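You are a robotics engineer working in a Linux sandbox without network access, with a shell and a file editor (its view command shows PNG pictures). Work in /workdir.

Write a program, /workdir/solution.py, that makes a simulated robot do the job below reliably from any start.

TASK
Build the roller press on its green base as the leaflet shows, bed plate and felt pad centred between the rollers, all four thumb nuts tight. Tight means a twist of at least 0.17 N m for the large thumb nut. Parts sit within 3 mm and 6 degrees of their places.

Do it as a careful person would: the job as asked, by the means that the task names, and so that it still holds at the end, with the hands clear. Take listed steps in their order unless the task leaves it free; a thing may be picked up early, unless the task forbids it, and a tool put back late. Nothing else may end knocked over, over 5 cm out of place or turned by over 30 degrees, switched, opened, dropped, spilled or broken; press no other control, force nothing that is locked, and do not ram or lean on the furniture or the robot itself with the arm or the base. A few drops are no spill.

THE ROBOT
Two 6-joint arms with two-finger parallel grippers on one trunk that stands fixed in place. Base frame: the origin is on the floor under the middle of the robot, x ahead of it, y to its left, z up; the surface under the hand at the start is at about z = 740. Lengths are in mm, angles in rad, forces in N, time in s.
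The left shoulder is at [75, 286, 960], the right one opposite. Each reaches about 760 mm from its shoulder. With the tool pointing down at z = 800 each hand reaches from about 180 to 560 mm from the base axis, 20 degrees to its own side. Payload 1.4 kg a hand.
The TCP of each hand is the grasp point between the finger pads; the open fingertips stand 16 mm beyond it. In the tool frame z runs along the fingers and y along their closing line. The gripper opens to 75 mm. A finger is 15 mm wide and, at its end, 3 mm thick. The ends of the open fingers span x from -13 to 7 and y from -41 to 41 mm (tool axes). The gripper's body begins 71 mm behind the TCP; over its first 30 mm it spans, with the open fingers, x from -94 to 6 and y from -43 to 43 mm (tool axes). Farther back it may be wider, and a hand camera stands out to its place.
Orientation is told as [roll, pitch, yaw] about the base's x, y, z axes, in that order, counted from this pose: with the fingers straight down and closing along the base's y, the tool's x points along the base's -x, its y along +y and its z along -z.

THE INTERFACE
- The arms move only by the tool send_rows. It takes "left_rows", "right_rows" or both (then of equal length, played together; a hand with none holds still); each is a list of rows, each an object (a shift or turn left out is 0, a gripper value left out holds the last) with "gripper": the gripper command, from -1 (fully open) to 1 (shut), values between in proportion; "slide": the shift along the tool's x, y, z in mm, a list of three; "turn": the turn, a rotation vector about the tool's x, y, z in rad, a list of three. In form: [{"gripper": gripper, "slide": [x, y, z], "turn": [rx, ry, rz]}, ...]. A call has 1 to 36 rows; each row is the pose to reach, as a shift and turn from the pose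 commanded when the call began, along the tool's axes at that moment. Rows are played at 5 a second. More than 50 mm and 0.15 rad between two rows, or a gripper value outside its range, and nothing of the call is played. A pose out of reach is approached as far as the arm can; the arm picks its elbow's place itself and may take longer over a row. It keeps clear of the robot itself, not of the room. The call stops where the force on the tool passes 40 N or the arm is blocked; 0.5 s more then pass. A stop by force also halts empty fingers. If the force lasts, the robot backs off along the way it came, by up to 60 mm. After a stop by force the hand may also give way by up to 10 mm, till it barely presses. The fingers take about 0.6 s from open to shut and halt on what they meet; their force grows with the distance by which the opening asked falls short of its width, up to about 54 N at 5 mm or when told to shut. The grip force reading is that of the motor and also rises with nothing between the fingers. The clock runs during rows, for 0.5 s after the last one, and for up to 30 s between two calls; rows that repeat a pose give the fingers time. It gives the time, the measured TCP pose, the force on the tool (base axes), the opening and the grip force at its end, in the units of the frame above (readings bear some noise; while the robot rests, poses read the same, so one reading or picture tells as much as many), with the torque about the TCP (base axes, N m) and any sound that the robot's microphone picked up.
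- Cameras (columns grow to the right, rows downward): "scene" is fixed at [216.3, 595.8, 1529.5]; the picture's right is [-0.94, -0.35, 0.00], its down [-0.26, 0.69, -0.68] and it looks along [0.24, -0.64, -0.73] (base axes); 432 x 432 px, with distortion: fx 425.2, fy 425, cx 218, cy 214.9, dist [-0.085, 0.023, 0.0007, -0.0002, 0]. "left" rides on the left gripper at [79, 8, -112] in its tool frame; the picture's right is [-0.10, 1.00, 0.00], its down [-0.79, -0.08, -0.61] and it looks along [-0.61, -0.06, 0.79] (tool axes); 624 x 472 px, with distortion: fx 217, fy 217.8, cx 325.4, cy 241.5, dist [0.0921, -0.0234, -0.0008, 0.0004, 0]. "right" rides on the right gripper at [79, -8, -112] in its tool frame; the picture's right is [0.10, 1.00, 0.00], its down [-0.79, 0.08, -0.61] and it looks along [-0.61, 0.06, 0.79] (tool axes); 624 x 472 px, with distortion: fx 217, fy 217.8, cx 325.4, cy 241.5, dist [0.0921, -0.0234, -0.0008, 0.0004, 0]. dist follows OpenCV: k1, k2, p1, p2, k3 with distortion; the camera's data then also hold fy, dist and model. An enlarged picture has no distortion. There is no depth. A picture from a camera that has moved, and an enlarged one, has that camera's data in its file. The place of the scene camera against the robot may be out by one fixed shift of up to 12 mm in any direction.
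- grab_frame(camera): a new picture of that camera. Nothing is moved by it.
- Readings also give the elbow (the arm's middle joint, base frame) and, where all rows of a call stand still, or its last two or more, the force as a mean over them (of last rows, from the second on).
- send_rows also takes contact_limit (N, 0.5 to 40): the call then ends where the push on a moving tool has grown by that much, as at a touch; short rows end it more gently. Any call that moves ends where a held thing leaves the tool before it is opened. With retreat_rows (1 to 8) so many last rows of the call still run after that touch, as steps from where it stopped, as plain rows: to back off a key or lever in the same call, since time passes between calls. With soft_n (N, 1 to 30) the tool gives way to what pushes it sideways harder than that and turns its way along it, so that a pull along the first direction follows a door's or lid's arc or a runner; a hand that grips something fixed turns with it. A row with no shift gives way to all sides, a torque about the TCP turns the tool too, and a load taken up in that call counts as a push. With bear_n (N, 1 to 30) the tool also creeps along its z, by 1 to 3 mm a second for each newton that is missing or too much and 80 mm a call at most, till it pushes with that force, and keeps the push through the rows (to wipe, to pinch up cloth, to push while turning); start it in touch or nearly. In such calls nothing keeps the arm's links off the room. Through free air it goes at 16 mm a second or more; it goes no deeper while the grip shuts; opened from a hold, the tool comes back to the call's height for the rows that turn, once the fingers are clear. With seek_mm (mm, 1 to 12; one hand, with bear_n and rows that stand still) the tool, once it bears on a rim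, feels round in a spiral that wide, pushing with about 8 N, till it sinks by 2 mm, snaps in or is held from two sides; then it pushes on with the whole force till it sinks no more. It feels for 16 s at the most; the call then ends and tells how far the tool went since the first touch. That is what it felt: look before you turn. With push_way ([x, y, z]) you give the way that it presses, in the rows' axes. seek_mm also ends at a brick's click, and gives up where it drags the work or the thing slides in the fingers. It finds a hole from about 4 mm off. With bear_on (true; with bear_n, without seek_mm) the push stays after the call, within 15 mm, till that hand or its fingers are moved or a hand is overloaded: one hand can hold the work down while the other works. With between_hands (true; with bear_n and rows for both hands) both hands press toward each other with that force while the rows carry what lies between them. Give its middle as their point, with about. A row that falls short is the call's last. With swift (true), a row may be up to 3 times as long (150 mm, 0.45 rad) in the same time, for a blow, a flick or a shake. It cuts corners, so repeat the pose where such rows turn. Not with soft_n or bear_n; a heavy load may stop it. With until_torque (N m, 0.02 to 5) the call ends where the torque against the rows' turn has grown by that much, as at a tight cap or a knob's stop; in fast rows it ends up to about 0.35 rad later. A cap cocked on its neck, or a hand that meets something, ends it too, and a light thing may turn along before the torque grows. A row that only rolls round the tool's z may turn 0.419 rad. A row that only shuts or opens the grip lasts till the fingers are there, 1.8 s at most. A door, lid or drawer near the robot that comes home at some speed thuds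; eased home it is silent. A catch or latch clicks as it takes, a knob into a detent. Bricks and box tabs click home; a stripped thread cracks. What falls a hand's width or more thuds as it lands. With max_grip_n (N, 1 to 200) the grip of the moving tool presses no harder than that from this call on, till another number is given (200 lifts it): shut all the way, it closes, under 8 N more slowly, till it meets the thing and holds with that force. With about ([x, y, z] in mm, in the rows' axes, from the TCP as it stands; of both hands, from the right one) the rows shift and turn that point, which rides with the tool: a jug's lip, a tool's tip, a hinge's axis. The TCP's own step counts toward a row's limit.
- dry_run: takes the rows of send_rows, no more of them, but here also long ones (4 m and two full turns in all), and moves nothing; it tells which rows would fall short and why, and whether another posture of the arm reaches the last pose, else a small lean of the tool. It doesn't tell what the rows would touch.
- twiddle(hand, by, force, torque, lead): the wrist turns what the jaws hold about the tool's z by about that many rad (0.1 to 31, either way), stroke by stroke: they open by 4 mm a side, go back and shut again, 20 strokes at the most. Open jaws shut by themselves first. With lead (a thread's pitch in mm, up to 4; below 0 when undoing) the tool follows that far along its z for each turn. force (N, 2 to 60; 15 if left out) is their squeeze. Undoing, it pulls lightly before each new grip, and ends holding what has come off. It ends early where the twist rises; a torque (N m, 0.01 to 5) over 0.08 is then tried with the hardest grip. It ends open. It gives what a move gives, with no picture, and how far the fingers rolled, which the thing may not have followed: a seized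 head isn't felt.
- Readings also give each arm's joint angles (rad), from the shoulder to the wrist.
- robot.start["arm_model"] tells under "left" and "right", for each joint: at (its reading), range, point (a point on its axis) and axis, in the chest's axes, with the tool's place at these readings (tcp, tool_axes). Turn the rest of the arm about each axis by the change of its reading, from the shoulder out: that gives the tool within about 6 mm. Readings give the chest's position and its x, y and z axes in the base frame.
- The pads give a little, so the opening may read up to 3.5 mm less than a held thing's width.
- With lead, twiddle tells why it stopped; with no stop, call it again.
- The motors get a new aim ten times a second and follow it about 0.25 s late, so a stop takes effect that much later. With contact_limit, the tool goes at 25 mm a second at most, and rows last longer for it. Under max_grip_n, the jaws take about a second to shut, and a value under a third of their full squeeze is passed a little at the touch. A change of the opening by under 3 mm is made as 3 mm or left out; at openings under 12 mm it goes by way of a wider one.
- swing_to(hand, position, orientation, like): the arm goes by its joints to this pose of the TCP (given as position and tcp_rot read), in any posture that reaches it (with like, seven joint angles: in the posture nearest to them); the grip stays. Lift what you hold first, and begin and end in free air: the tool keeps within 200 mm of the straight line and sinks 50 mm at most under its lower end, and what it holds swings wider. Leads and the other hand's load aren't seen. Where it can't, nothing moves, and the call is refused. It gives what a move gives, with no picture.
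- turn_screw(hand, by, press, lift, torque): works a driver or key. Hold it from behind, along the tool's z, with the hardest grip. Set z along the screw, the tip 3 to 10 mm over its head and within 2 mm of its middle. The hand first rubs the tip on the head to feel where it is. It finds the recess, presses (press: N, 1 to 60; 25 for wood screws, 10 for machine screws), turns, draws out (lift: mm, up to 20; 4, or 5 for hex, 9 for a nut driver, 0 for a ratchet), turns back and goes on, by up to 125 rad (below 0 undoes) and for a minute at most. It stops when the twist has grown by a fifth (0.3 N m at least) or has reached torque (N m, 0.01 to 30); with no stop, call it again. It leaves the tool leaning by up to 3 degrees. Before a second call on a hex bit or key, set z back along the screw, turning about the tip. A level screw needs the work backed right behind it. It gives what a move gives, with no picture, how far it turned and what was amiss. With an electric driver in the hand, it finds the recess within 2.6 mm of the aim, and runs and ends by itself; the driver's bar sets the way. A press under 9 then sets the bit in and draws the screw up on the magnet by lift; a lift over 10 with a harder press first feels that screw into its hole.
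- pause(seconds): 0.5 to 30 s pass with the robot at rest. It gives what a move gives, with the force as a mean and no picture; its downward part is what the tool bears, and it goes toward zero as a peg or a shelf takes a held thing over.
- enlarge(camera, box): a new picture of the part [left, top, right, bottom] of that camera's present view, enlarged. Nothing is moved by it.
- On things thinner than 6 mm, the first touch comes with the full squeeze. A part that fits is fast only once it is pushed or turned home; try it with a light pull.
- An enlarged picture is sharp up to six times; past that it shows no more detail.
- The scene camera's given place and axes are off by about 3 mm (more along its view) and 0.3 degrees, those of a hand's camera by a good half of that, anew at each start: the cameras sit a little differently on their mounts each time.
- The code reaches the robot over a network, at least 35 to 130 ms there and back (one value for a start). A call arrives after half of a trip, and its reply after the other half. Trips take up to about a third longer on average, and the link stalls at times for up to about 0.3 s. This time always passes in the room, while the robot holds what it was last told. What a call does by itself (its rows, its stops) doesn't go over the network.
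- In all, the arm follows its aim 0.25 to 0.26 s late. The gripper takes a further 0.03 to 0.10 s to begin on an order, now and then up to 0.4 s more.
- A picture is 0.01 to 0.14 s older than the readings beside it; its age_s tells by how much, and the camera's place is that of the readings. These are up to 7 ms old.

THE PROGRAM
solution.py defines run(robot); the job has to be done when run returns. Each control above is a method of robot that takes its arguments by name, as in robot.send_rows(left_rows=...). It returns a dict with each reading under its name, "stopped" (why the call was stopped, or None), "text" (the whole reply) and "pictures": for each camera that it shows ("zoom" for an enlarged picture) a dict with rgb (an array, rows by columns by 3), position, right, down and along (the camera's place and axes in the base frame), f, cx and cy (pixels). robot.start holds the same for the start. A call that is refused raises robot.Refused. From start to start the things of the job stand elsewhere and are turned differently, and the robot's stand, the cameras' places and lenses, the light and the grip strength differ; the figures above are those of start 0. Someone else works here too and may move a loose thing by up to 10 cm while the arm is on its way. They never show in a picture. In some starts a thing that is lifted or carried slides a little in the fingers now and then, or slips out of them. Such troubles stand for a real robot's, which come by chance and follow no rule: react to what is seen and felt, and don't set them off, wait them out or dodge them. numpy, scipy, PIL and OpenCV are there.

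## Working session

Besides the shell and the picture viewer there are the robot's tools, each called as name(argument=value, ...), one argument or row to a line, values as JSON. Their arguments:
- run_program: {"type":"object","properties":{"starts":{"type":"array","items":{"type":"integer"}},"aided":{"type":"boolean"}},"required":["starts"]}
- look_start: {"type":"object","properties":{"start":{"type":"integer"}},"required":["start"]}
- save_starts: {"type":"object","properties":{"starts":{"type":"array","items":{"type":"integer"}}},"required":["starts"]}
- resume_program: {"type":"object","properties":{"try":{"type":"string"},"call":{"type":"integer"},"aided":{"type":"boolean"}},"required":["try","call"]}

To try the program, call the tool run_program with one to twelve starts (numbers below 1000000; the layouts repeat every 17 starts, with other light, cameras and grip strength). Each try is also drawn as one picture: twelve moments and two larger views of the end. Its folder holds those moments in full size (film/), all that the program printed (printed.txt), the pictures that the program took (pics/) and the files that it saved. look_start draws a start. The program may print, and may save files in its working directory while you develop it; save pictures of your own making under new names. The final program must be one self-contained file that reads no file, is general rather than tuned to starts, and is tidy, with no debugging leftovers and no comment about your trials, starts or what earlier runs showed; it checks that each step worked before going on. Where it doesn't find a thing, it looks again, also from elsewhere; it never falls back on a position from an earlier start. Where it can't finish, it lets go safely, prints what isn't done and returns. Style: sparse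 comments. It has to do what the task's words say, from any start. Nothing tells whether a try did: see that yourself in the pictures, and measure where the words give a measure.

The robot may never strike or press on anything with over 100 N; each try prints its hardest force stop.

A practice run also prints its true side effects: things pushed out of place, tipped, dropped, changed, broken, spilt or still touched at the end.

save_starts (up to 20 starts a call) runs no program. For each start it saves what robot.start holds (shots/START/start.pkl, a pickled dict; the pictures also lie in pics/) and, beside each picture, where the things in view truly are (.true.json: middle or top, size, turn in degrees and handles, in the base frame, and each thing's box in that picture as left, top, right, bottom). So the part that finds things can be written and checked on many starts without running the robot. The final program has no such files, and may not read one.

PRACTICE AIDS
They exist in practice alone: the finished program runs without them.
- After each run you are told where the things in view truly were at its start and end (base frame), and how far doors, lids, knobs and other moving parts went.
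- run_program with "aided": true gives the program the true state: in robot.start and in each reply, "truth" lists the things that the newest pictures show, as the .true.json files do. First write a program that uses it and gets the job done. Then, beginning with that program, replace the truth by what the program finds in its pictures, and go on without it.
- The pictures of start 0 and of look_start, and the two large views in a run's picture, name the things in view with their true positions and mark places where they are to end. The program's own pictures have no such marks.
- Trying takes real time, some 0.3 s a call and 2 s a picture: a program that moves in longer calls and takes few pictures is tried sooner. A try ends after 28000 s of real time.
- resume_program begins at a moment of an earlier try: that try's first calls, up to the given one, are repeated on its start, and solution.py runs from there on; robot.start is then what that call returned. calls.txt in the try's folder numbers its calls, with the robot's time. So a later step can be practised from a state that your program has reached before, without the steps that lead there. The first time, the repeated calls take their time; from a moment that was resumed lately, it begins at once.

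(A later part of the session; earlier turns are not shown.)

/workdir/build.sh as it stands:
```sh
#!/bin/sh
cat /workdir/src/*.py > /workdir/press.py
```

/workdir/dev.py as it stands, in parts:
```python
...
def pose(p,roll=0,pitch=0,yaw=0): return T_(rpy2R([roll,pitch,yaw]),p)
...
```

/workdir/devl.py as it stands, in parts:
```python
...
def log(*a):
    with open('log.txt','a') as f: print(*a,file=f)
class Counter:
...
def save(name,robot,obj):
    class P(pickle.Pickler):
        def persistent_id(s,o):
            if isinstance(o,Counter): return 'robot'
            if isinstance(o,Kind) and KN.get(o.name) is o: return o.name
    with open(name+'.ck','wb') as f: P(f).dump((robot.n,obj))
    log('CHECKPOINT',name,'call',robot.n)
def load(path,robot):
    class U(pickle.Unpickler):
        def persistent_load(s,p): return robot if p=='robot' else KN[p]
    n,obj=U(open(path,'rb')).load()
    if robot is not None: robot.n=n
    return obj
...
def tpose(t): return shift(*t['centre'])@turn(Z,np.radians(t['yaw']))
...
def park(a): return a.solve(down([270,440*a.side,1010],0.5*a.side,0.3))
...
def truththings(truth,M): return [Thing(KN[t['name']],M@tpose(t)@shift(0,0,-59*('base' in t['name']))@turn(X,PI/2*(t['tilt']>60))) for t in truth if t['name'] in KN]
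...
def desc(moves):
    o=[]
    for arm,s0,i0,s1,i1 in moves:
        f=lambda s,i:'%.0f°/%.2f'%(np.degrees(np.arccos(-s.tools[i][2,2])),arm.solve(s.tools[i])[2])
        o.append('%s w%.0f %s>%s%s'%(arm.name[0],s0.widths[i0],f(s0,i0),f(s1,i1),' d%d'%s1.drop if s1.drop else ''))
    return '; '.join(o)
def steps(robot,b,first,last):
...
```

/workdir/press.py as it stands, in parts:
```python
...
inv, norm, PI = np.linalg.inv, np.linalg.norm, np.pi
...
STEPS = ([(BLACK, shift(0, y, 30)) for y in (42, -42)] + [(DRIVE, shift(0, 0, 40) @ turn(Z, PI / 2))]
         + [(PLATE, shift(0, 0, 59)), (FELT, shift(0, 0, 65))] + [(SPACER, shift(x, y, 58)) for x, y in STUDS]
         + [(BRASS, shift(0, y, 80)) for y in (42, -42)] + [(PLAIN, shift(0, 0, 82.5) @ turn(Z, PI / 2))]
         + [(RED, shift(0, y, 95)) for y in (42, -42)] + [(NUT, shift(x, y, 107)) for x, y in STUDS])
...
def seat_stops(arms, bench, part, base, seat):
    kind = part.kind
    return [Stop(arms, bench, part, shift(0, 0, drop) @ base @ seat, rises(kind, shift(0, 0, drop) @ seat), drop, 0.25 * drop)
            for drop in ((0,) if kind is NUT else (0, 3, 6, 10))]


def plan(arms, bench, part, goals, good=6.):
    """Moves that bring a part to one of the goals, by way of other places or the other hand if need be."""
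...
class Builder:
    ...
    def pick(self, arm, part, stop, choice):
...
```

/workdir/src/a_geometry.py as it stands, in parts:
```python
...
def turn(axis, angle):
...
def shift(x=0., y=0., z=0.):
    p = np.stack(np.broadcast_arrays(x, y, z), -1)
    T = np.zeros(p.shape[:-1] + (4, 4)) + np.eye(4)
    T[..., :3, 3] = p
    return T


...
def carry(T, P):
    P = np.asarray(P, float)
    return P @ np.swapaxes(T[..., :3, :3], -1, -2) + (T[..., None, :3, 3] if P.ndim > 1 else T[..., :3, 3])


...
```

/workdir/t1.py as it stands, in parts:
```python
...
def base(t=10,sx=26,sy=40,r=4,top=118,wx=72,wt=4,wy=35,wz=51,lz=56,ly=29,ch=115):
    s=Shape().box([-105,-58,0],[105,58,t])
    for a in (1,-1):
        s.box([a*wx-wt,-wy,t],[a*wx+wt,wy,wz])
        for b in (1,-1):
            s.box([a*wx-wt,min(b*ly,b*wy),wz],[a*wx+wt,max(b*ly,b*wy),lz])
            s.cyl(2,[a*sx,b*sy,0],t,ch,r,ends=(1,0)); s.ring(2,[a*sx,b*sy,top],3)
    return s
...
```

```bash
cd /workdir; cat src/f_planner.py src/h_builder.py devl.py
```

```text
# ---------------------------------------------------------------- planning

NEVER, HOVER, RELAY = 1e6, 45., 4.


def strain(arm, T):
    """What it costs an arm to work with the tool at these poses."""
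    q = arm.solve(T, sag=False)
    free = slack(q)
    return np.where(free > 0.08, 10 * np.maximum(1.1 - q[..., 2], 0) ** 2 + 5 * np.maximum(0.25 - free, 0)
                    + 1.5 * (1 + T[..., Z, Z]), NEVER)


def rises(kind, seat):
    """Heights above its seat that a part passes on its way down over the studs."""
    return np.linspace(0, STUD_TOP + 8 - seat[Z, 3] + kind.half[Z], 5)


def pinch_cost(gap):
    return np.where(gap > 1.5, np.maximum(8 - gap, 0) ** 2 / 12, NEVER)


class Stop:
    """A pose in which a part is taken or left, with the cost for each arm, twin of the part and grasp."""

    def __init__(self, arms, bench, part, pose, heights=(0, HOVER), drop=None, extra=0.):
        self.arms, self.bench, self.part, self.pose, self.drop = arms, bench, part, pose, drop
        self.heights, kind = np.union1d(heights, [8]), part.kind
        R = pose @ kind.twins
        self.twins, self.grasps = np.nonzero(R[:, Z, :3] @ kind.grasps[:, :3, Z].T < -0.45)
        self.tools = R[self.twins] @ kind.grasps[self.grasps]
        self.widths = kind.widths[self.grasps]
        self.costs = extra + np.array([np.maximum(strain(arm, self.tools), strain(arm, shift(0, 0, heights[-1]) @ self.tools))
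                                       for arm in arms])
        for width in np.unique(kind.widths):
            some = (self.costs.min(0) < NEVER) & (self.widths == width)
            self.costs[:, some] += pinch_cost(bench.headroom(self.tools[some], width + 6))
        self.openings = np.zeros(len(self.tools))

    def best(self):
        table = np.full((len(self.arms), len(self.part.kind.grasps)), NEVER)
        for row, cost in zip(table, self.costs):
            np.minimum.at(row, self.grasps, cost)
        return table.ravel()

    def choose(self, a, grasp):
        return np.where(self.grasps == grasp, self.costs[a], 2 * NEVER).argmin()

    def check(self, rest):
        """Adds what a close look shows to the choices that promise most, given what the rest of the way costs."""
        total = (self.costs + rest.reshape(len(self.arms), -1)[:, self.grasps]).min(0) + NEVER * (self.openings > 0)
        batch = np.argsort(total)[:min(40, np.sum(total < total.min() + 2))]
        others, own = [t for t in self.bench.things if t is not self.part], [Thing(self.part.kind, self.pose)]
        for width in np.unique(self.widths[batch]):
            some = batch[self.widths[batch] == width]
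            T = shift(0, 0, self.heights)[:, None] @ self.tools[some]

            def gap(opening, things):
                return clearance(T.reshape(-1, 4, 4), opening, things, 8).reshape(T.shape[:2]).min(0)

            if self.drop is None:
                openings = np.minimum(width + np.array([24, 11]), 75)
                costs = np.array([risk + pinch_cost(gap(w, others))
                                  + NEVER * ((gap(w, own) < 1) | (self.bench.headroom(T[0], w) < 6.5))
                                  for w, risk in zip(openings, (0, 0.7))])
            else:
                openings = np.minimum([width + 6], 75)
                costs = pinch_cost(np.minimum(gap(openings[0], others) + 2, gap(width, others)))[None]
            self.openings[some] = openings[costs.argmin(0)]
            for cost, arm in zip(self.costs, self.arms):
                cost[some] += costs.min(0) + NEVER * ~arm.allows(arm.solve(T, sag=False)).all(0)


def cheapest(start, goals, relays, risks):
    """The cheapest chain of up to four moves, each as (arm, stop, choice, next stop, choice), and its cost."""
    stops, first = [start] + goals + relays, 1 + len(goals)
    table, risks = np.array([s.best() for s in stops]), np.tile(risks, len(start.arms))
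    while True:
        togo, levels = np.r_[NEVER, np.zeros(len(goals)), np.full(len(relays), NEVER)], []
        for _ in range(4 if relays else 1):
            leave = table + togo[:, None]
            total = table + leave.min(0) + risks
            levels.append((total.argmin(1), leave.argmin(0), leave.min(0)))
            togo = np.r_[NEVER, np.zeros(len(goals)), total.min(1)[first:] + RELAY]
        cost, at, moves, sure = total[0].min(), 0, [], True
        if cost >= NEVER:
            return NEVER, []
        for choice, target, onward in levels[::-1]:
            a, grasp = divmod(choice[at], len(start.part.kind.grasps))
            move, to = [start.arms[a]], target[choice[at]]
            for k, rest in ((at, onward + risks), (to, table[at] + risks)):
                move += [stops[k], stops[k].choose(a, grasp)]
                if not stops[k].openings[move[-1]]:
                    stops[k].check(rest)
                    table[k], sure = stops[k].best(), False
            moves.append(move)
            at = to
            if at < first:
                break
        if sure:
            return cost, moves


def free_spots(bench, part, count=14, avoid=()):
    """Places on the board with the most room round them, spread over the arms' common reach."""
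    P = np.array([(x, y, BOARD + 5) for x in range(250, 520, 15) for y in range(-330, 331, 15)], float)
    room = np.min([bench.inward(P) + 25] + [t.kind.shape.distance(carry(inv(t.pose), P))
                                            for t in list(bench.things) + list(avoid) if t is not part], 0)
    worth = np.where(room > min(part.kind.radius, 45) + 14, np.minimum(room, part.kind.radius + 45) - 0.05 * np.abs(P[:, Y])
                     - 0.05 * np.abs(P[:, X] - 370), -NEVER)
    spots = []
    while len(spots) < count and worth.max() > -NEVER:
        spots.append(P[worth.argmax()] - [0, 0, 5])
        worth[norm(P[:, :2] - spots[-1][:2], axis=1) < 55] = -NEVER
    return spots


def resting_stops(arms, bench, part, rests, avoid=()):
    kind, stops = part.kind, []
    for spot, rest in itertools.product(free_spots(bench, part, avoid=avoid), rests):
        upright = kind.half @ np.abs(rest[Z, :3])
        for yaw in np.arange(6) * PI / 6 if kind not in (SPACER, NUT) else [0]:
            pose = shift(*spot) @ turn(Z, yaw) @ rest
            P = carry(pose, kind.cloud[::3, :3])
            gap = min(t.kind.shape.distance(carry(inv(t.pose), P)).min() for t in list(bench.things) + list(avoid) if t is not part)
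            if gap > 12 and bench.inward(P).min() > 6:
                stops.append(Stop(arms, bench, part, pose, extra=1.0 * (upright > 20)))
    return stops


def seat_stops(arms, bench, part, base, seat):
    kind = part.kind
    return [Stop(arms, bench, part, shift(0, 0, drop) @ base @ seat, rises(kind, shift(0, 0, drop) @ seat), drop, 0.25 * drop)
            for drop in ((0,) if kind is NUT else (0, 3, 6, 10))]


def plan(arms, bench, part, goals, good=6.):
    """Moves that bring a part to one of the goals, by way of other places or the other hand if need be."""
    kind = part.kind
    start = Stop(arms, bench, part, part.pose)
    cost, moves = cheapest(start, goals, [], kind.risks)
    if cost > good:
        rests = kind.rests[:1] if abs(part.pose[Z, Z]) > 0.9 or kind not in (BLACK, BRASS, RED) else kind.rests
        cost, moves = cheapest(start, goals, resting_stops(arms, bench, part, rests), kind.risks)
    return cost, moves


# ---------------------------------------------------------------- the work

def raised(T, height):
    return shift(0, 0, height) @ T


class Builder:
    def __init__(self, robot, arms, bench, base):
        self.robot, self.arms, self.bench, self.base = robot, arms, bench, base

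    def blockers(self, view, *but):
        return [(t.kind.shape, t.pose, 0.5) for t in self.bench.things
                if t not in but and view.inside(view.project(t.pose[:3, 3]), -t.kind.radius * view.f / 130)]

    def go(self, arm, T, grip=None):
        for other in self.arms:
            if other is not arm:
                self.park(other)
        if not arm.glide(arm.route(arm.solve(T), self.bench, grip), grip=grip):
            raise Trouble(f'the {arm.name} arm was stopped on its way')

    def park(self, arm):
        q = arm.solve(shift(270, 440 * arm.side, 1010) @ turn(Z, 0.5 * arm.side) @ turn(Y, -0.3) @ DOWN)
        if np.abs(arm.q - q).max() > 0.15:
            arm.glide(arm.route(q, self.bench), hold=0)

    def refit(self, arm, thing, reach=9.):
        """Fits a thing that lies about where it was last seen."""
        kind = thing.kind
        view = arm.look(carry(thing.pose, kind.corners * (1 + reach / kind.half)), most=4)
        others = self.blockers(view, thing)
        turns = [0] if kind in (SPACER, NUT) and abs(thing.pose[Z, Z]) > 0.9 else (0, 0.07, -0.07)
        starts = search(view, kind.shape, [shift(*thing.pose[:3, 3]) @ turn(Z, a) @ frame(thing.pose[:3, :3]) for a in turns],
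                        reach, others, 2)
        up = np.abs(thing.pose[Z, :3])
        doubt = np.r_[20 - 19 * up, 0.015 + 0.2 * up]
        fit = max((Fit([view], kind.shape, T, doubt, others, guess=thing.pose) for T in starts + [thing.pose]),
                  key=lambda f: f.score)
        show(view, kind, fit, others, 'refit')
        note(' refit', kind.name, '%.2f' % fit.score, to_vector(inv(thing.pose) @ fit.pose))
        return fit

    def inspect(self, arm):
        """Fits the held part where it sits in the fingers."""
        kind, T = arm.held.kind, arm.tool() @ arm.held.pose
        view = arm.look(carry(T, kind.corners * (1 + 5 / kind.half)), most=4)
        T, across = arm.tool() @ arm.held.pose, np.abs(arm.held.pose[Y, :3])
        doubt = np.r_[2.5 - 1.5 * across, 0.012 + 0.06 * across]
        starts = search(view, kind.shape, [T], 5, keep=1) + [T]
        fit = max((Fit([view], kind.shape, U, doubt, guess=T) for U in starts), key=lambda f: f.score)
        show(view, kind, fit, (), 'held')
        note(' held', kind.name, '%.2f' % fit.score, to_vector(inv(T) @ fit.pose), arm.width)
        if fit.score > 0.45:
            arm.held.pose = inv(arm.tool()) @ fit.pose
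        return fit.score

    def pick(self, arm, part, stop, choice):
        kind, opening, width = part.kind, stop.openings[choice], stop.widths[choice]
        grasp = kind.grasps[stop.grasps[choice]]
        part.pose = part.pose @ kind.twins[stop.twins[choice]]
        self.go(arm, raised(part.pose @ grasp, HOVER), opening)
        fit = self.refit(arm, part)
        if fit.score < 0.5:
            raise Trouble(f'the {kind.name} is not where it was')
        part.pose = fit.pose
        T = part.pose @ grasp
        above = kind.half @ np.abs(part.pose[Z, :3]) + part.pose[Z, 3] - carry(T, hand_points(opening))[:, Z].min() + 4
        arm.glide(arm.solve(raised(T, np.array([HOVER - 10, above]))), step=20)
        tip = np.array([0, 0, 12.])
        arm.align(raised(T, above), tip, np.r_[np.full(2, np.clip((opening - width) / 8, 0.5, 1.5)), 3, .03, .03, .02])
        arm.line(T, step=12)
        arm.align(T, tip, [2, 2, 1.2, .04, .04, .04], 2)
        arm.play([arm.ease()], 0, max_grip_n=kind.squeeze)
        note(' gripped', arm.width, arm.get('gripper_force'), to_vector(inv(T) @ arm.tool()))
        if abs(arm.width - width + 0.5) > 3.5:
            arm.play([arm.ease()] * 3, opening)
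            arm.line(raised(T, HOVER))
            raise Trouble(f'the fingers missed the {kind.name}')
        held = inv(grasp)
        held[[X, Z], 3] = (inv(arm.tool()) @ part.pose)[[X, Z], 3]
        arm.held, arm.load = Thing(kind, held), kind.mass
        self.bench.things.remove(part)
        arm.line(raised(arm.tool(), HOVER), step=20)
        note(' lifted', ((arm.aim - arm.ease()) * 1000).round(), arm.get('mean force'))
        self.inspect(arm)

    def release(self, arm, part, opening, height):
        part.pose, arm.held, arm.load = arm.tool() @ arm.held.pose, None, 0.
        self.bench.things.append(part)
        T = arm.tool()
        arm.play([arm.ease()] * 3, opening)
        arm.line(raised(T, height), start=T, step=20)

    def put(self, arm, part, stop, choice):
        """Sets the held part down on the board."""
        T = stop.pose @ part.kind.twins[stop.twins[choice]] @ inv(arm.held.pose)
        self.go(arm, raised(T, HOVER))
        arm.line(T, step=12)
        arm.align(T, arm.held.pose[:3, 3], [5, 5, 1, .04, .04, .2], 2)
        self.release(arm, part, stop.openings[choice], HOVER)

    def sight_base(self, arm):
        """Where the base is, as this hand sees it from here."""
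        B = self.base.pose
        view = arm.look(carry(B, BASE_CORNERS))
        others = self.blockers(view, self.base) + [(arm.held.kind.shape, arm.tool() @ arm.held.pose, 1.)] * bool(arm.held)
        fit = max((Fit([view], BASE.shape, T, [2, 2, 1.5, .005, .005, .008], others, guess=B)
                   for T in search(view, BASE.shape, [B], 7, others, 1) + [B]), key=lambda f: f.score)
        show(view, BASE, fit, others, 'base')
        note(' base', '%.2f' % fit.score, to_vector(inv(B) @ fit.pose))
        return fit.pose if fit.score > 0.5 else B

    def mount(self, arm, part, stop, choice):
        kind = part.kind
        seat = inv(self.base.pose) @ raised(stop.pose, -stop.drop) @ kind.twins[stop.twins[choice]]
        entry = {DRIVE: 20, PLAIN: 21, PLATE: 6, FELT: 3}.get(kind, STUD_TOP + kind.half[Z] - seat[Z, 3])
        top = STUD_TOP + kind.half[Z] - seat[Z, 3]
        bottom = np.r_[0, 0, -kind.half[Z]] @ seat[:3, :3]

        def tool(height):
            return raised(B @ seat, height) @ inv(arm.held.pose)

        B = self.base.pose
        self.go(arm, tool(top + 22))
        arm.line(tool(top + 4), step=12)
        self.inspect(arm)
        B = self.sight_base(arm)
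        point = carry(arm.held.pose, bottom)
        slop = [.4, .4, 1.5, .015, .015, 0.5 if kind in (SPACER, NUT) else .01]
        if entry < top:
            arm.align(tool(top + 4), point, np.multiply(slop, 2), 2)
            arm.line(tool(max(entry, stop.drop) + 3), step=12)
        arm.align(tool(max(entry, stop.drop) + 3), point, slop)

        def height():
            return (inv(B) @ arm.tool() @ arm.held.pose)[Z, 3] - seat[Z, 3]

        check(self, arm, part, 'aligned')
        if entry > stop.drop + 6:
            arm.nudge(np.array([0, (height() - entry + 5) / 450, 0, 0, 0, 0]))
            note(' entered', height() - entry, to_vector(inv(B @ seat) @ arm.tool() @ arm.held.pose))
        if kind is NUT:
            return
        arm.glide(arm.solve(tool(np.linspace(height(), stop.drop, 5)[1:])), step=12)
        note(' seated', height(), to_vector(inv(B @ seat) @ arm.tool() @ arm.held.pose), ((arm.aim - arm.ease()) * 1000).round())
        self.release(arm, part, stop.openings[choice], top + 15)
        part.pose = self.base.pose @ seat
        check(self, arm, part, 'released')
import sys,time,pickle,io,os
sys.path.insert(0,'/workdir')
from press import *
import press
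np.set_printoptions(precision=3,suppress=True,linewidth=200)
def log(*a):
    with open('log.txt','a') as f: print(*a,file=f)
class Counter:
    def __init__(s,r,n=0): s.r=r; s.n=n; s.start=r.start; s.Refused=r.Refused; s.truth=r.start.get('truth'); s.last=r.start
    def __getattr__(s,k):
        f=getattr(s.r,k)
        def g(**kw):
            s.n+=1; o=f(**kw); s.last=o
            if o.get('truth'): s.truth=o['truth']
            return o
        return g
KN={k.name:k for k in KINDS}
def save(name,robot,obj):
    class P(pickle.Pickler):
        def persistent_id(s,o):
            if isinstance(o,Counter): return 'robot'
            if isinstance(o,Kind) and KN.get(o.name) is o: return o.name
    with open(name+'.ck','wb') as f: P(f).dump((robot.n,obj))
    log('CHECKPOINT',name,'call',robot.n)
def load(path,robot):
    class U(pickle.Unpickler):
        def persistent_load(s,p): return robot if p=='robot' else KN[p]
    n,obj=U(open(path,'rb')).load()
    if robot is not None: robot.n=n
    return obj
def draw(v,items,others=(),scale=1.5):
    im=cv2.resize(v.rgb[...,::-1],None,fx=scale,fy=scale,interpolation=cv2.INTER_CUBIC)
    for sh,T in items:
        P,uv,n,L=v.edges(sh,T,others,4)
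        if len(P)==0: continue
        d,w=v.match(uv,n,1.5)
        for (x,y),dd,ww in zip((uv+.5)*scale-.5,d,w): cv2.circle(im,(int(x*16),int(y*16)),12,(0,255,0) if abs(dd)<1 and ww>.2 else (255,0,255),-1,cv2.LINE_AA,4)
    return im
def pack(v): return dict(rgb=v.rgb,f=v.f,cx=v.centre[0],cy=v.centre[1],pose=v.pose,blockers=v.blockers)
def unpack(d): return View(d,d['pose'],d['blockers'])
def tpose(t): return shift(*t['centre'])@turn(Z,np.radians(t['yaw']))
def down(p,yaw=0,pitch=0,roll=0): return shift(*p)@turn(Z,yaw)@turn(Y,-pitch)@turn(X,roll)@DOWN
def park(a): return a.solve(down([270,440*a.side,1010],0.5*a.side,0.3))
def safe(a,q,zmin=905):
    path=np.linspace(a.aim,q,12); ok=carry(a.tool(path),HAND_CORNERS)[...,Z].min(1)
    if ok.min()>min(zmin,ok[0]-1,ok[-1]-1): return [q]
    m=(a.aim+q)/2; m[1]-=.25; return [m,q]
def over(a,q,things): return a.route(q,things)
def calib(robot,n=8):
    arms=[Arm(robot,h) for h in ('left','right')]
    t=[t for t in robot.start['truth'] if 'base' in t['name']][0]; B=tpose(t)@shift(0,0,-59)
    for a in arms: a.swing(park(a))
    sights=[]; views=[]
    for a in arms:
        for k,q in enumerate(calibration_poses(a,B,n)):
            a.glide(safe(a,q),hold=3); wide=k<2
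            v=a.look(carry(B,BASE_CORNERS),margin=40 if wide else 12); t0=time.process_time()
            c=sweep(v,BASE.shape,B,(0.22 if k==0 else 0.15 if k<3 else 0.07)*v.f,.2 if wide else .04,keep=6 if wide else 3)
            f=max((Fit([v],BASE.shape,U) for U in c),key=lambda f:f.score)
            views.append((pack(v),f.pose,a.name,a.q,a.way,a.log[-1]))
            if f.score>.62: sights.append(sight(a,v,f)); B,r=calibrate(arms,B,sights)
        a.glide(safe(a,park(a)))
    log('res',r.round(1)); log(B[:3,3],heading(B))
    return arms,B,sights,views
def viewposes(a,P,things,dist=(170,240),slant=(0,.9),n=4000,seed=1,elbow=.9):
    rng=np.random.default_rng(seed)
    spot=turn(Y,rng.uniform(-.3,.3,n))@turn(X,rng.uniform(.2,.6,n))
    eye=turn(Z,rng.uniform(-PI,PI,n))@turn(Y,rng.uniform(*slant,n))@shift(0,0,rng.uniform(*dist,n))@turn(X,PI)@turn(Z,rng.uniform(-PI,PI,n))
    T=shift(*P)@eye@inv(spot)@inv(a.mount); q,c=a.solve(T),carry(T,HAND_CORNERS)
    ok=np.flatnonzero(a.allows(q,.12)&(T[:,2,2]<-.4)&(q[:,2]>elbow))
    ok=ok[clearance(T[ok],75,things)>25]
    return q[ok],unit(eye[ok,:3,3])
def truthmap(robot,B):
    t=[t for t in robot.start['truth'] if 'base' in t['name']][0]; return B@inv(tpose(t)@shift(0,0,-59))
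def truththings(truth,M): return [Thing(KN[t['name']],M@tpose(t)@shift(0,0,-59*('base' in t['name']))@turn(X,PI/2*(t['tilt']>60))) for t in truth if t['name'] in KN]
def cube(P,r): return np.array(P)+r*np.array(list(itertools.product((1,-1),repeat=3)))

def err(a,T): return to_vector(a.tool())[:3]-T[:3,3], np.degrees(to_vector(inv(T)@a.tool())[3:])
def tr(robot,name):
    robot.grab_frame(camera='scene'); return [(t['centre'],t['yaw'],t['tilt']) for t in robot.truth if name in t['name']]
def fix(arms):
    for a in arms:
        for k,v in dict(load=0.,load_at=np.zeros(3),unsure=False,held=None).items():
            if not hasattr(a,k): setattr(a,k,v)
_n=[0]
def _show(view,kind,fit,others,tag):
    os.makedirs('dbg',exist_ok=True); _n[0]+=1; im=draw(view,[(kind.shape,fit.pose)],others,1)
    cv2.putText(im,'%d %s %s %.2f'%(_n[0],tag,kind.name,fit.score),(3,16),0,.6,(0,255,255),1); cv2.imwrite('dbg/%03d.jpg'%_n[0],im)
    pickle.dump((pack(view),kind.name,fit.pose,others,tag),open('dbg/%03d.pkl'%_n[0],'wb'))
def _check(b,arm,part,tag):
    r=b.robot; r.grab_frame(camera=arm.name)
    if not r.truth: return
    B=[t for t in r.truth if 'base' in t['name']]
    if not B: return
    B=tpose(B[0])@shift(0,0,-59)
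    for t in r.truth:
        p=carry(inv(B),t['centre'])
        if t['name']==part.kind.name and abs(p[0])<100 and abs(p[1])<70: log('  TRUTH',tag,p.round(1),t['yaw']-round(np.degrees(heading(B))),t['tilt'])
press.show=_show; press.check=_check
def desc(moves):
    o=[]
    for arm,s0,i0,s1,i1 in moves:
        f=lambda s,i:'%.0f°/%.2f'%(np.degrees(np.arccos(-s.tools[i][2,2])),arm.solve(s.tools[i])[2])
        o.append('%s w%.0f %s>%s%s'%(arm.name[0],s0.widths[i0],f(s0,i0),f(s1,i1),' d%d'%s1.drop if s1.drop else ''))
    return '; '.join(o)
def steps(robot,b,first,last):
    for k in range(first,last):
        kind,seat=STEPS[k]; log('STEP',k,kind.name,robot.last['clock']); 
        loose=[t for t in b.bench.things if t.kind is kind and norm(carry(inv(b.base.pose),t.pose[:3,3])[:2]/[100,60])>1]
        c,m,part=min((plan(b.arms,b.bench,p,seat_stops(b.arms,b.bench,p,b.base.pose,seat))+(p,) for p in loose[:2]),key=lambda x:x[0]); log('%.1f'%c,desc(m))
        for arm,s0,i0,s1,i1 in m:
            b.pick(arm,part,s0,i0)
            (b.put if s1.drop is None else b.mount)(arm,part,s1,i1)
        save('s%d'%(k+1),robot,b)
```

```bash
cd /workdir; sed -i "s/robot.last\['clock'\])/max(a.reply['clock'] for a in b.arms))/" devl.py; cat > solution.py <<'E'
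import sys; sys.path.insert(0,'/workdir')
from devl import *
def run(robot):
    robot=Counter(robot); b=load('/workdir/runs/021_start8/s0.ck',robot)
    steps(robot,b,0,3)
E
./build.sh; cat mont.py off.py
```

```text
import sys, cv2, numpy as np
def mont(files, out, cols=3, scale=1.0, label=True):
    ims=[cv2.imread(f) if isinstance(f,str) else f for f in files]
    h=max(i.shape[0] for i in ims); w=max(i.shape[1] for i in ims)
    rows=(len(ims)+cols-1)//cols
    M=np.zeros((rows*h,cols*w,3),np.uint8)
    for k,i in enumerate(ims):
        r,c=divmod(k,cols); M[r*h:r*h+i.shape[0],c*w:c*w+i.shape[1]]=i
        if label and isinstance(files[k],str):
            cv2.putText(M,'/'.join(files[k].split('/')[-3::2]),(c*w+3,r*h+14),0,0.45,(0,255,255),1)
    if scale!=1: M=cv2.resize(M,None,fx=scale,fy=scale,interpolation=cv2.INTER_AREA if scale<1 else cv2.INTER_CUBIC)
    cv2.imwrite(out,M)
if __name__=='__main__':
    out=sys.argv[1]; cols=int(sys.argv[2]); scale=float(sys.argv[3])
    mont(sys.argv[4:],out,cols,scale)
from devl import *
import json,glob
def layout(s):
    seen={}
    for f in sorted(glob.glob(f'/workdir/shots/{s}/pics/*.true.json')):
        for t in json.load(open(f))['things']: seen[(t['name'],tuple(round(c) for c in t['centre']))]=t
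    th=[]
    for t in seen.values():
        if t['name'] not in KN: continue
        T=tpose(t)@shift(0,0,-59*('base' in t['name']))
        if t['tilt']>60: T=T@(turn(X,PI/2) if 'spacer' not in t['name'] else turn(Y,PI/2))
        if 'roller' in t['name']: T=T@turn(Z,PI/2)
        if 'nut' not in t['name']: th.append(Thing(KN[t['name']],T))
    p=[t for t in th if t.kind is PLATE][0].pose[:3,3]; x0,y0=p[0]-65,p[1]+265
    for y in (87,29,-29,-87): th.append(Thing(NUT,shift(x0-150,y0+y,756)))
    class R: start=pickle.load(open(f'/workdir/shots/{s}/start.pkl','rb'))
    arms=[Arm(R,h) for h in ('left','right')]
    return arms,Bench(th,shift(x0-45,y0+10,749),np.array([167,425.]))
def desc(moves):
    o=[]
    for arm,s0,i0,s1,i1 in moves:
        f=lambda s,i:'%.0f°/%.2f'%(np.degrees(np.arccos(-s.tools[i][2,2])),arm.solve(s.tools[i])[2])
        o.append('%s w%.0f %s>%s%s'%(arm.name[0],s0.widths[i0],f(s0,i0),f(s1,i1),' d%d'%s1.drop if s1.drop else ''))
    return '; '.join(o)
```

resume_program(
  try="021_start8",
  call=73,
  aided=true,
)

```text
start 8: the program crashed; ended at 154 s after 8 calls; force stops 0; side effects: none; picture: runs/022_start8/film.png
truly, at the start (base frame, mm): green press base middle [455.0, 40.0, 808.0], turned -90.0 degrees; black saddle middle [230.0, 185.0, 761.0], turned 47.0 degrees; brass saddle middle [269.0, 322.0, 759.0], turned 58.0 degrees; red bar middle [295.0, -140.0, 754.0], turned -90.0 degrees; black saddle middle [434.0, 428.0, 765.0], turned 69.0 degrees; brass saddle middle [347.0, 330.0, 759.0], turned -90.0 degrees; red bar middle [585.0, -124.0, 745.0], turned 90.0 degrees; drive roller middle [470.0, 226.0, 773.0], turned -90.0 degrees; press bed plate middle [520.0, -225.0, 761.0], turned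 -90.0 degrees; hard felt pad middle [428.0, -200.0, 759.0], turned -90.0 degrees; plain steel roller middle [470.0, 319.0, 773.0], turned -90.0 degrees; white spacer middle [431.0, -328.0, 761.0], turned -172.0 degrees; white spacer middle [397.0, -341.0, 761.0], turned -10.0 degrees; white spacer middle [376.0, -258.0, 761.0], turned -87.0 degrees; white spacer middle [345.0, -239.0, 761.0], turned -45.0 degrees; large thumb nut middle [305.0, 127.0, 756.0], turned -90.0 degrees
truly, at the end (base frame, mm): green press base middle [391.0, 29.0, 808.0], turned -89.0 degrees; black saddle middle [229.0, 185.0, 761.0], turned 47.0 degrees; brass saddle middle [268.0, 322.0, 759.0], turned 58.0 degrees; black saddle middle [442.0, 388.0, 765.0], turned 55.0 degrees; brass saddle middle [346.0, 330.0, 759.0], turned -90.0 degrees; red bar middle [585.0, -124.0, 745.0], turned 90.0 degrees; drive roller middle [469.0, 226.0, 773.0], turned -90.0 degrees; press bed plate middle [519.0, -225.0, 761.0], turned -90.0 degrees; hard felt pad middle [427.0, -200.0, 759.0], turned -90.0 degrees; plain steel roller middle [469.0, 319.0, 773.0], turned -90.0 degrees; white spacer middle [430.0, -328.0, 761.0], turned -172.0 degrees; white spacer middle [396.0, -341.0, 761.0], turned -10.0 degrees; white spacer middle [375.0, -258.0, 761.0], turned -87.0 degrees; white spacer middle [344.0, -239.0, 761.0], turned -45.0 degrees; large thumb nut middle [304.0, 127.0, 756.0], turned -90.0 degrees; large thumb nut middle [291.0, 76.0, 756.0], turned -117.0 degrees
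STOPPED stopped in row 5 (left hand): the held thing left the tool; the commanded pose is now the measured one False
Traceback (most recent call last):
  File "solution.py", line 5, in run
    steps(robot,b,0,3)
    ~~~~~^^^^^^^^^^^^^
  File "/workdir/devl.py", line 113, in steps
    (b.put if s1.drop is None else b.mount)(arm,part,s1,i1)
    ~~~~~~~~~~~~~~~~~~~~~~~~~~~~~~~~~~~~~~~^^^^^^^^^^^^^^^^
  File "/workdir/press.py", line 1169, in mount
    self.go(arm, tool(top + 22))
    ~~~~~~~^^^^^^^^^^^^^^^^^^^^^
  File "/workdir/press.py", line 1065, in go
    raise Trouble(f'the {arm.name} arm was stopped on its way')
press.Trouble: the left arm was stopped on its way
```

```bash
cd /workdir; ./lg
```

```text
STEP 0 black saddle 140.0
2.6 l w14 40°/2.04>40°/1.66
 refit black saddle 0.96 [-0.7 1.747 -0.768 0.003 0.004 -0.009]
 align [0.2 1.3 1. 0.6 -2.4 1.3] 0.9 [5. 17. 15. -14. 12. 11.]
 align [-0.3 1.9 1.1 4.1 0.6 5.8] 1.3 [4. 19. 12. -8. -16. -1.]
 gripped 13.6 50.0 [0.976 0.151 0.752 0.001 -0.001 0.001]
 lifted [-1. -22. -18. 17. -1. -1.] [0.11, -0.03, -3.09]
 held black saddle 0.88 [1.65 -0.763 0.062 -0. -0.002 -0.014] 13.6
```

```bash
cd /workdir; cat runs/022_start8/calls.txt | tail -12 | cut -c1-250; ls runs/022_start8/ runs/022_start8/film; python3 mont.py tmp/m.png 2 1 runs/022_start8/dbg/00[12].jpg
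```

```text
70 137.8 s send_rows
71 140.0 s send_rows
72 140.1 s enlarge
73 140.4 s grab_frame
74 145.0 s send_rows
75 145.1 s enlarge
76 146.8 s send_rows
77 148.5 s send_rows
78 149.3 s send_rows
79 151.1 s send_rows
80 151.2 s enlarge
81 153.6 s send_rows
runs/022_start8/:
calls.txt
dbg
film
film.png
log.txt
pics
printed.txt
solution.py

runs/022_start8/film:
00_111s.png
01_117s.png
02_117s.png
03_127s.png
04_127s.png
05_134s.png
06_134s.png
07_140s.png
08_140s.png
09_148s.png
10_148s.png
11_154s.png
```

View /workdir/tmp/m.png

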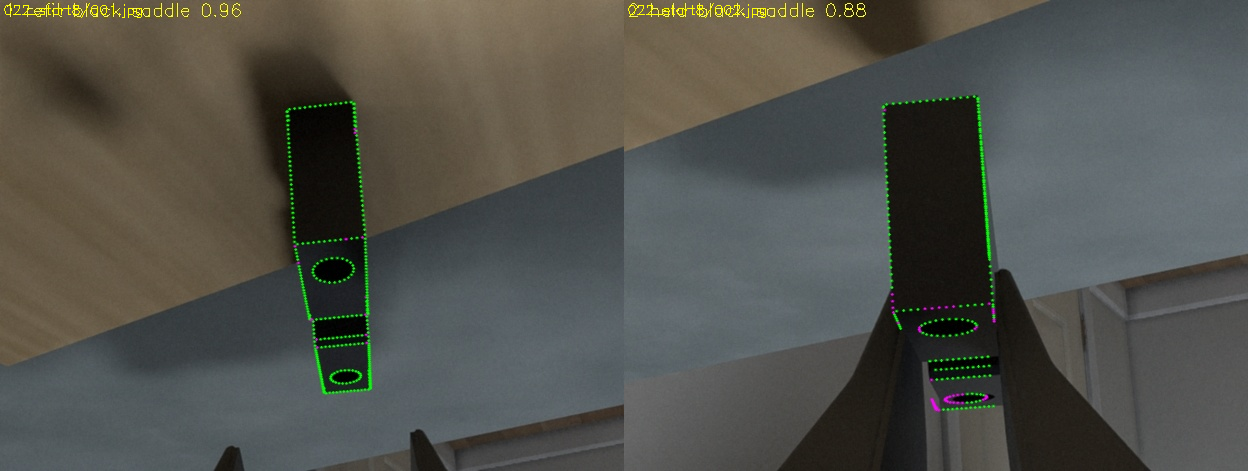

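View /workdir/runs/022_start8/film.png

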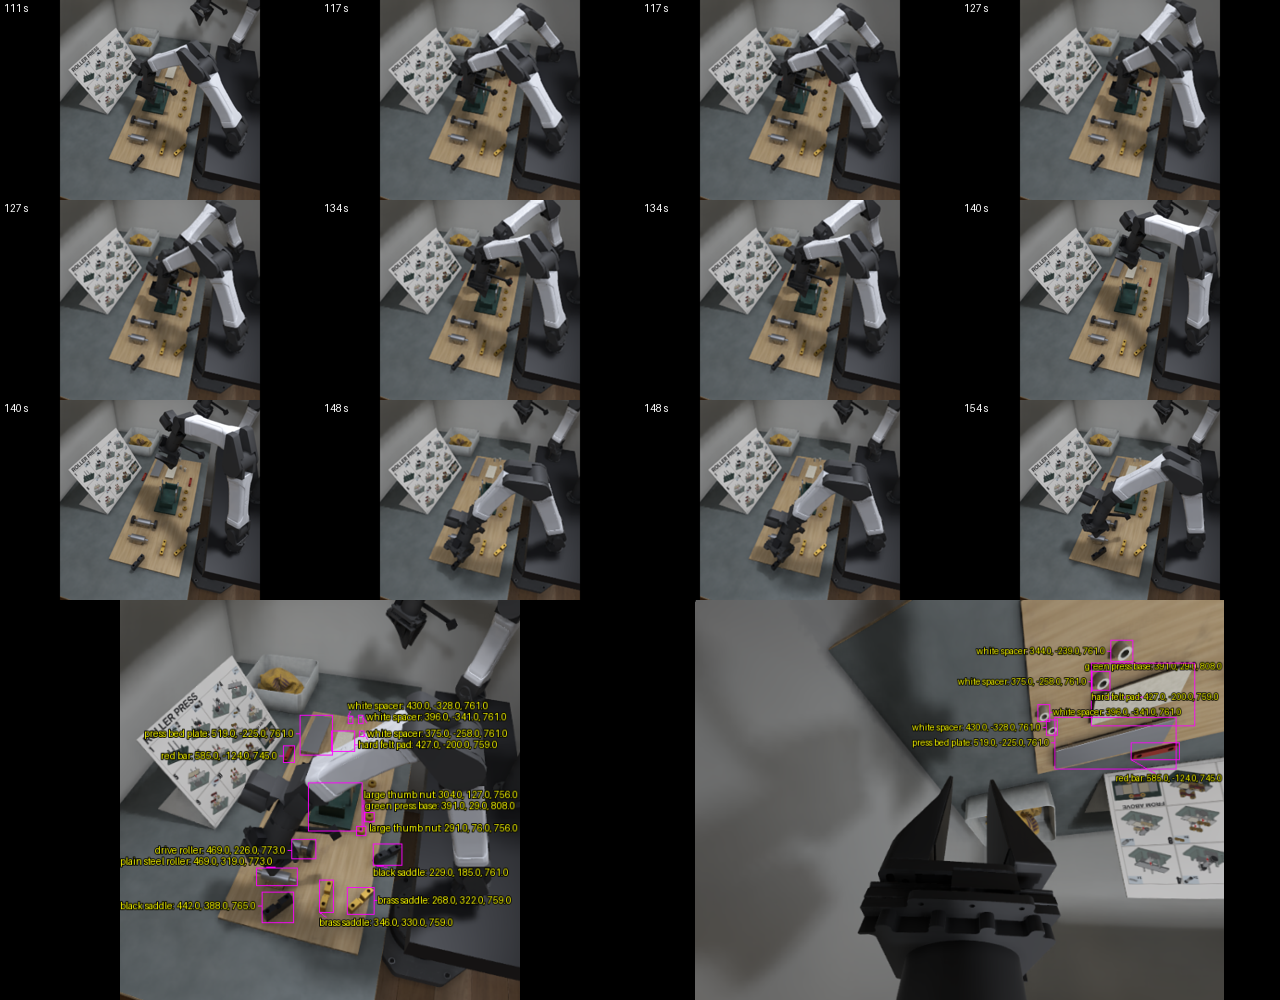

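```bash
cd /workdir; python3 - <<'E'
s=open('devl.py').read()
i=s.index('def steps(')
s=s[:i]+'''def retruth(robot,b,part):
    for a in b.arms:
        if a.held: a.held,a.load=None,0.
    if part not in b.bench.things: b.bench.things.append(part)
    for a in b.arms: b.park(a)
    robot.grab_frame(camera='scene'); t=[t for t in robot.truth if 'base' in t['name']][0]; M=b.base.pose@inv(tpose(t)@shift(0,0,-59))
    c=[x for x in truththings(robot.truth,M) if x.kind is part.kind]
    if 'roller' in part.kind.name: c[0].pose=c[0].pose@turn(Z,PI/2)
    part.pose=min(c,key=lambda x:norm(x.pose[:3,3]-part.pose[:3,3])).pose; log('RETRUTH',part.pose[:3,3])
def steps(robot,b,first,last):
    for k in range(first,last):
      for attempt in range(3):
        kind,seat=STEPS[k]; log('STEP',k,kind.name,max(a.reply['clock'] for a in b.arms)); 
        loose=[t for t in b.bench.things if t.kind is kind and norm(carry(inv(b.base.pose),t.pose[:3,3])[:2]/[100,60])>1]
        c,m,part=min((plan(b.arms,b.bench,p,seat_stops(b.arms,b.bench,p,b.base.pose,seat))+(p,) for p in loose[:2]),key=lambda x:x[0]); log('%.1f'%c,desc(m))
        try:
            for arm,s0,i0,s1,i1 in m:
                b.pick(arm,part,s0,i0)
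                (b.put if s1.drop is None else b.mount)(arm,part,s1,i1)
            break
        except Trouble as e:
            log('TROUBLE',e); retruth(robot,b,part)
      save('s%d'%(k+1),robot,b)
'''
open('devl.py','w').write(s)
E
```

```text
(no output)
```

resume_program(
  try="021_start8",
  call=73,
  aided=true,
)

```text
start 8: the program ran to its end; ended at 224 s after 54 calls; force stops 0; side effects: none; picture: runs/023_start8/film.png
truly, at the start (base frame, mm): green press base middle [455.0, 40.0, 808.0], turned -90.0 degrees; black saddle middle [230.0, 185.0, 761.0], turned 47.0 degrees; brass saddle middle [269.0, 322.0, 759.0], turned 58.0 degrees; red bar middle [295.0, -140.0, 754.0], turned -90.0 degrees; black saddle middle [434.0, 428.0, 765.0], turned 69.0 degrees; brass saddle middle [347.0, 330.0, 759.0], turned -90.0 degrees; red bar middle [585.0, -124.0, 745.0], turned 90.0 degrees; drive roller middle [470.0, 226.0, 773.0], turned -90.0 degrees; press bed plate middle [520.0, -225.0, 761.0], turned -90.0 degrees; hard felt pad middle [428.0, -200.0, 759.0], turned -90.0 degrees; plain steel roller middle [470.0, 319.0, 773.0], turned -90.0 degrees; white spacer middle [431.0, -328.0, 761.0], turned -172.0 degrees; white spacer middle [397.0, -341.0, 761.0], turned -10.0 degrees; white spacer middle [376.0, -258.0, 761.0], turned -87.0 degrees; white spacer middle [345.0, -239.0, 761.0], turned -45.0 degrees; large thumb nut middle [305.0, 127.0, 756.0], turned -90.0 degrees
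truly, at the end (base frame, mm): green press base middle [391.0, 29.0, 808.0], turned -89.0 degrees; black saddle middle [229.0, 185.0, 761.0], turned 47.0 degrees; brass saddle middle [268.0, 322.0, 759.0], turned 58.0 degrees; red bar middle [294.0, -140.0, 754.0], turned -90.0 degrees; black saddle middle [433.0, 30.0, 779.0], turned -89.0 degrees; brass saddle middle [346.0, 330.0, 759.0], turned -90.0 degrees; red bar middle [585.0, -124.0, 745.0], turned 90.0 degrees; drive roller middle [391.0, 29.0, 787.0], turned -89.0 degrees; press bed plate middle [519.0, -225.0, 761.0], turned -90.0 degrees; hard felt pad middle [427.0, -200.0, 759.0], turned -90.0 degrees; plain steel roller middle [469.0, 319.0, 773.0], turned -90.0 degrees; white spacer middle [430.0, -328.0, 761.0], turned -172.0 degrees; white spacer middle [396.0, -341.0, 761.0], turned -10.0 degrees; white spacer middle [375.0, -258.0, 761.0], turned -87.0 degrees; white spacer middle [344.0, -239.0, 761.0], turned -45.0 degrees; large thumb nut middle [304.0, 127.0, 756.0], turned -90.0 degrees
```

```bash
cd /workdir; ./lg
```

```text
STEP 0 black saddle 140.0
2.6 l w14 40°/2.04>40°/1.66
 refit black saddle 0.96 [-0.731 1.619 -0.713 0.003 0.003 -0.009]
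 align [0. 1.6 1.2 1.9 -5.2 4.1] 1.2 [5. 16. 17. -17. -1. 9.]
 align [-0.2 1.9 1.5 1. 1.1 3.7] 1.6 [6. 17. 11. -6. -0. -8.]
 step [0. 0. 0. -2.6 -13.6 0.]
 align [0.7 -0.5 1.5 -8.2 -0.4 -2.8] 1.3 [1. -1. 1. -8. -14. 0.]
 gripped 13.3 49.7 [0.389 1.05 1.345 -0.006 -0.009 -0.001]
 lifted [-1. -20. -21. 20. 2. -1.] [-0.05, -0.14, -3.07]
 held black saddle 0.92 [1.065 -0.354 0.068 -0.013 0.007 -0.007] 13.3
 held black saddle 0.90 [-0.008 0.027 -0.011 -0.002 -0. 0.001] 13.3
 base 0.82 [0.119 -0.114 -0.328 0.001 -0.001 0.002]
 align [-1.2 -2.7 -0.5 -7.7 1.9 -6.4] 7.5 [-4. 25. 6. -6. 21. 11.]
 step [0. 0. 0. 0. 16. 9.]
 align [0.4 0.9 -1.3 5. 3. 10.1] 2.7 [-0. -1. 2. 1. 21. 9.]
 step [0. 0. 0. 0. -6. -6.3]
 align [0.3 -0. -1.2 2.2 -0.4 4.1] 1.2 [-1. -0. 1. -2. -12. -8.]
 TRUTH aligned [-1.3 42. 138.] 0.0 0
 entered -0.5685126712591284 [-1.39 -0.374 103.831 -0.009 0.006 -0.001]
 seated 1.830904667163587 [-0.154 0.302 1.831 -0. -0.001 0.001] [-3. 24. 16. -17. -12. -8.]
 TRUTH released [-0.2 43. 30.] 0.0 0
CHECKPOINT s1 call 93
STEP 1 black saddle 170.3
3.7 l w14 19°/2.46>30°/1.96
 refit black saddle 0.40 [1.966 -3.795 0.345 0.011 -0.038 -0.01]
TROUBLE the black saddle is not where it was
RETRUTH [244.346 175.167 760.906]
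STEP 1 black saddle 179.2
3.4 l w14 0°/2.50>0°/1.44 d3
 refit black saddle 0.48 [-0.881 2.675 0.411 0.009 -0.01 -0.005]
TROUBLE the black saddle is not where it was
RETRUTH [244.346 175.167 760.906]
STEP 1 black saddle 186.1
3.4 l w14 0°/2.50>0°/1.44 d3
 refit black saddle 0.49 [-3.643 2.72 -0.334 0.007 0.006 -0.004]
TROUBLE the black saddle is not where it was
RETRUTH [244.346 175.167 760.906]
CHECKPOINT s2 call 105
STEP 2 drive roller 192.9
2.0 l w30 20°/1.70>28°/1.89
 refit drive roller 0.79 [-0.847 -0.138 -1.83 0. -0.006 -0.002]
 align [-0.5 -1. 2.5 0.2 -2.3 -1.5] 1.1 [-1. 13. 16. -9. 10. 8.]
 align [-1.2 -1.2 -0. 0.5 -0.4 -5.1] 0.9 [-5. 17. 20. -16. -11. -7.]
 gripped 29.4 50.1 [-1.47 0.928 0.476 0.002 -0.001 -0.007]
 lifted [4. -30. -13. 0. 13. 0.] [-0.33, -0.31, -6.82]
 held drive roller 0.75 [0.453 -0.32 0.454 0. -0.002 -0.006] 29.4
 held drive roller 0.72 [-0.164 0.311 0.308 -0. -0.001 0.004] 29.4
 base 0.82 [0.755 -0.062 0.325 0.002 -0.001 0.001]
 align [0.3 -4.6 1. -13.3 -6.6 -6.6] 5.8 [-4. 18. 18. -26. 19. -12.]
 step [0. 0. 0. -12.3 18.8 0.]
 align [0. -0.6 -0.3 4.1 -3.3 1.5] 0.8 [-1. 1. -2. -24. 22. -0.]
 align [-0.5 -4.3 0.5 -16.1 -5.1 -6.5] 10.9 [-5. 18. 21. -33. -5. -12.]
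 step [0. 0. 0. -9.1 20.1 0.]
 align [-0.8 -1.1 -0. -2.5 -1.8 1.1] 3.3 [-1. -0. -1. -28. 22. -1.]
 step [0. 0. 0. 0. 5.8 -3.8]
 align [-0.9 -0.6 -0.4 1.4 -3.5 0.6] 2.6 [-1. -0. 1. 0. 23. -12.]
 step [0. 0. 0. 0. 5.1 0.]
 align [-0.4 -0.1 -0.9 6.2 -6. 2.5] 1.3 [-1. 1. -1. 1. 22. 0.]
 TRUTH aligned [0. 0. 65.] 0.0 24
 entered -3.1641815974039886 [-0.923 -3.159 16.767 0.004 0.02 0.006]
 seated 1.0133707338258944 [-0.012 1.266 1.539 0. -0. -0.] [-5. 25. 11. -14. -14. -12.]
 TRUTH released [0. 0. 38.] 0.0 15
CHECKPOINT s3 call 127
```

```bash
cd /workdir; python3 mont.py tmp/m.png 3 0.75 runs/023_start8/dbg/00[345689].jpg runs/023_start8/dbg/01[012].jpg
```

```text
(no output)
```

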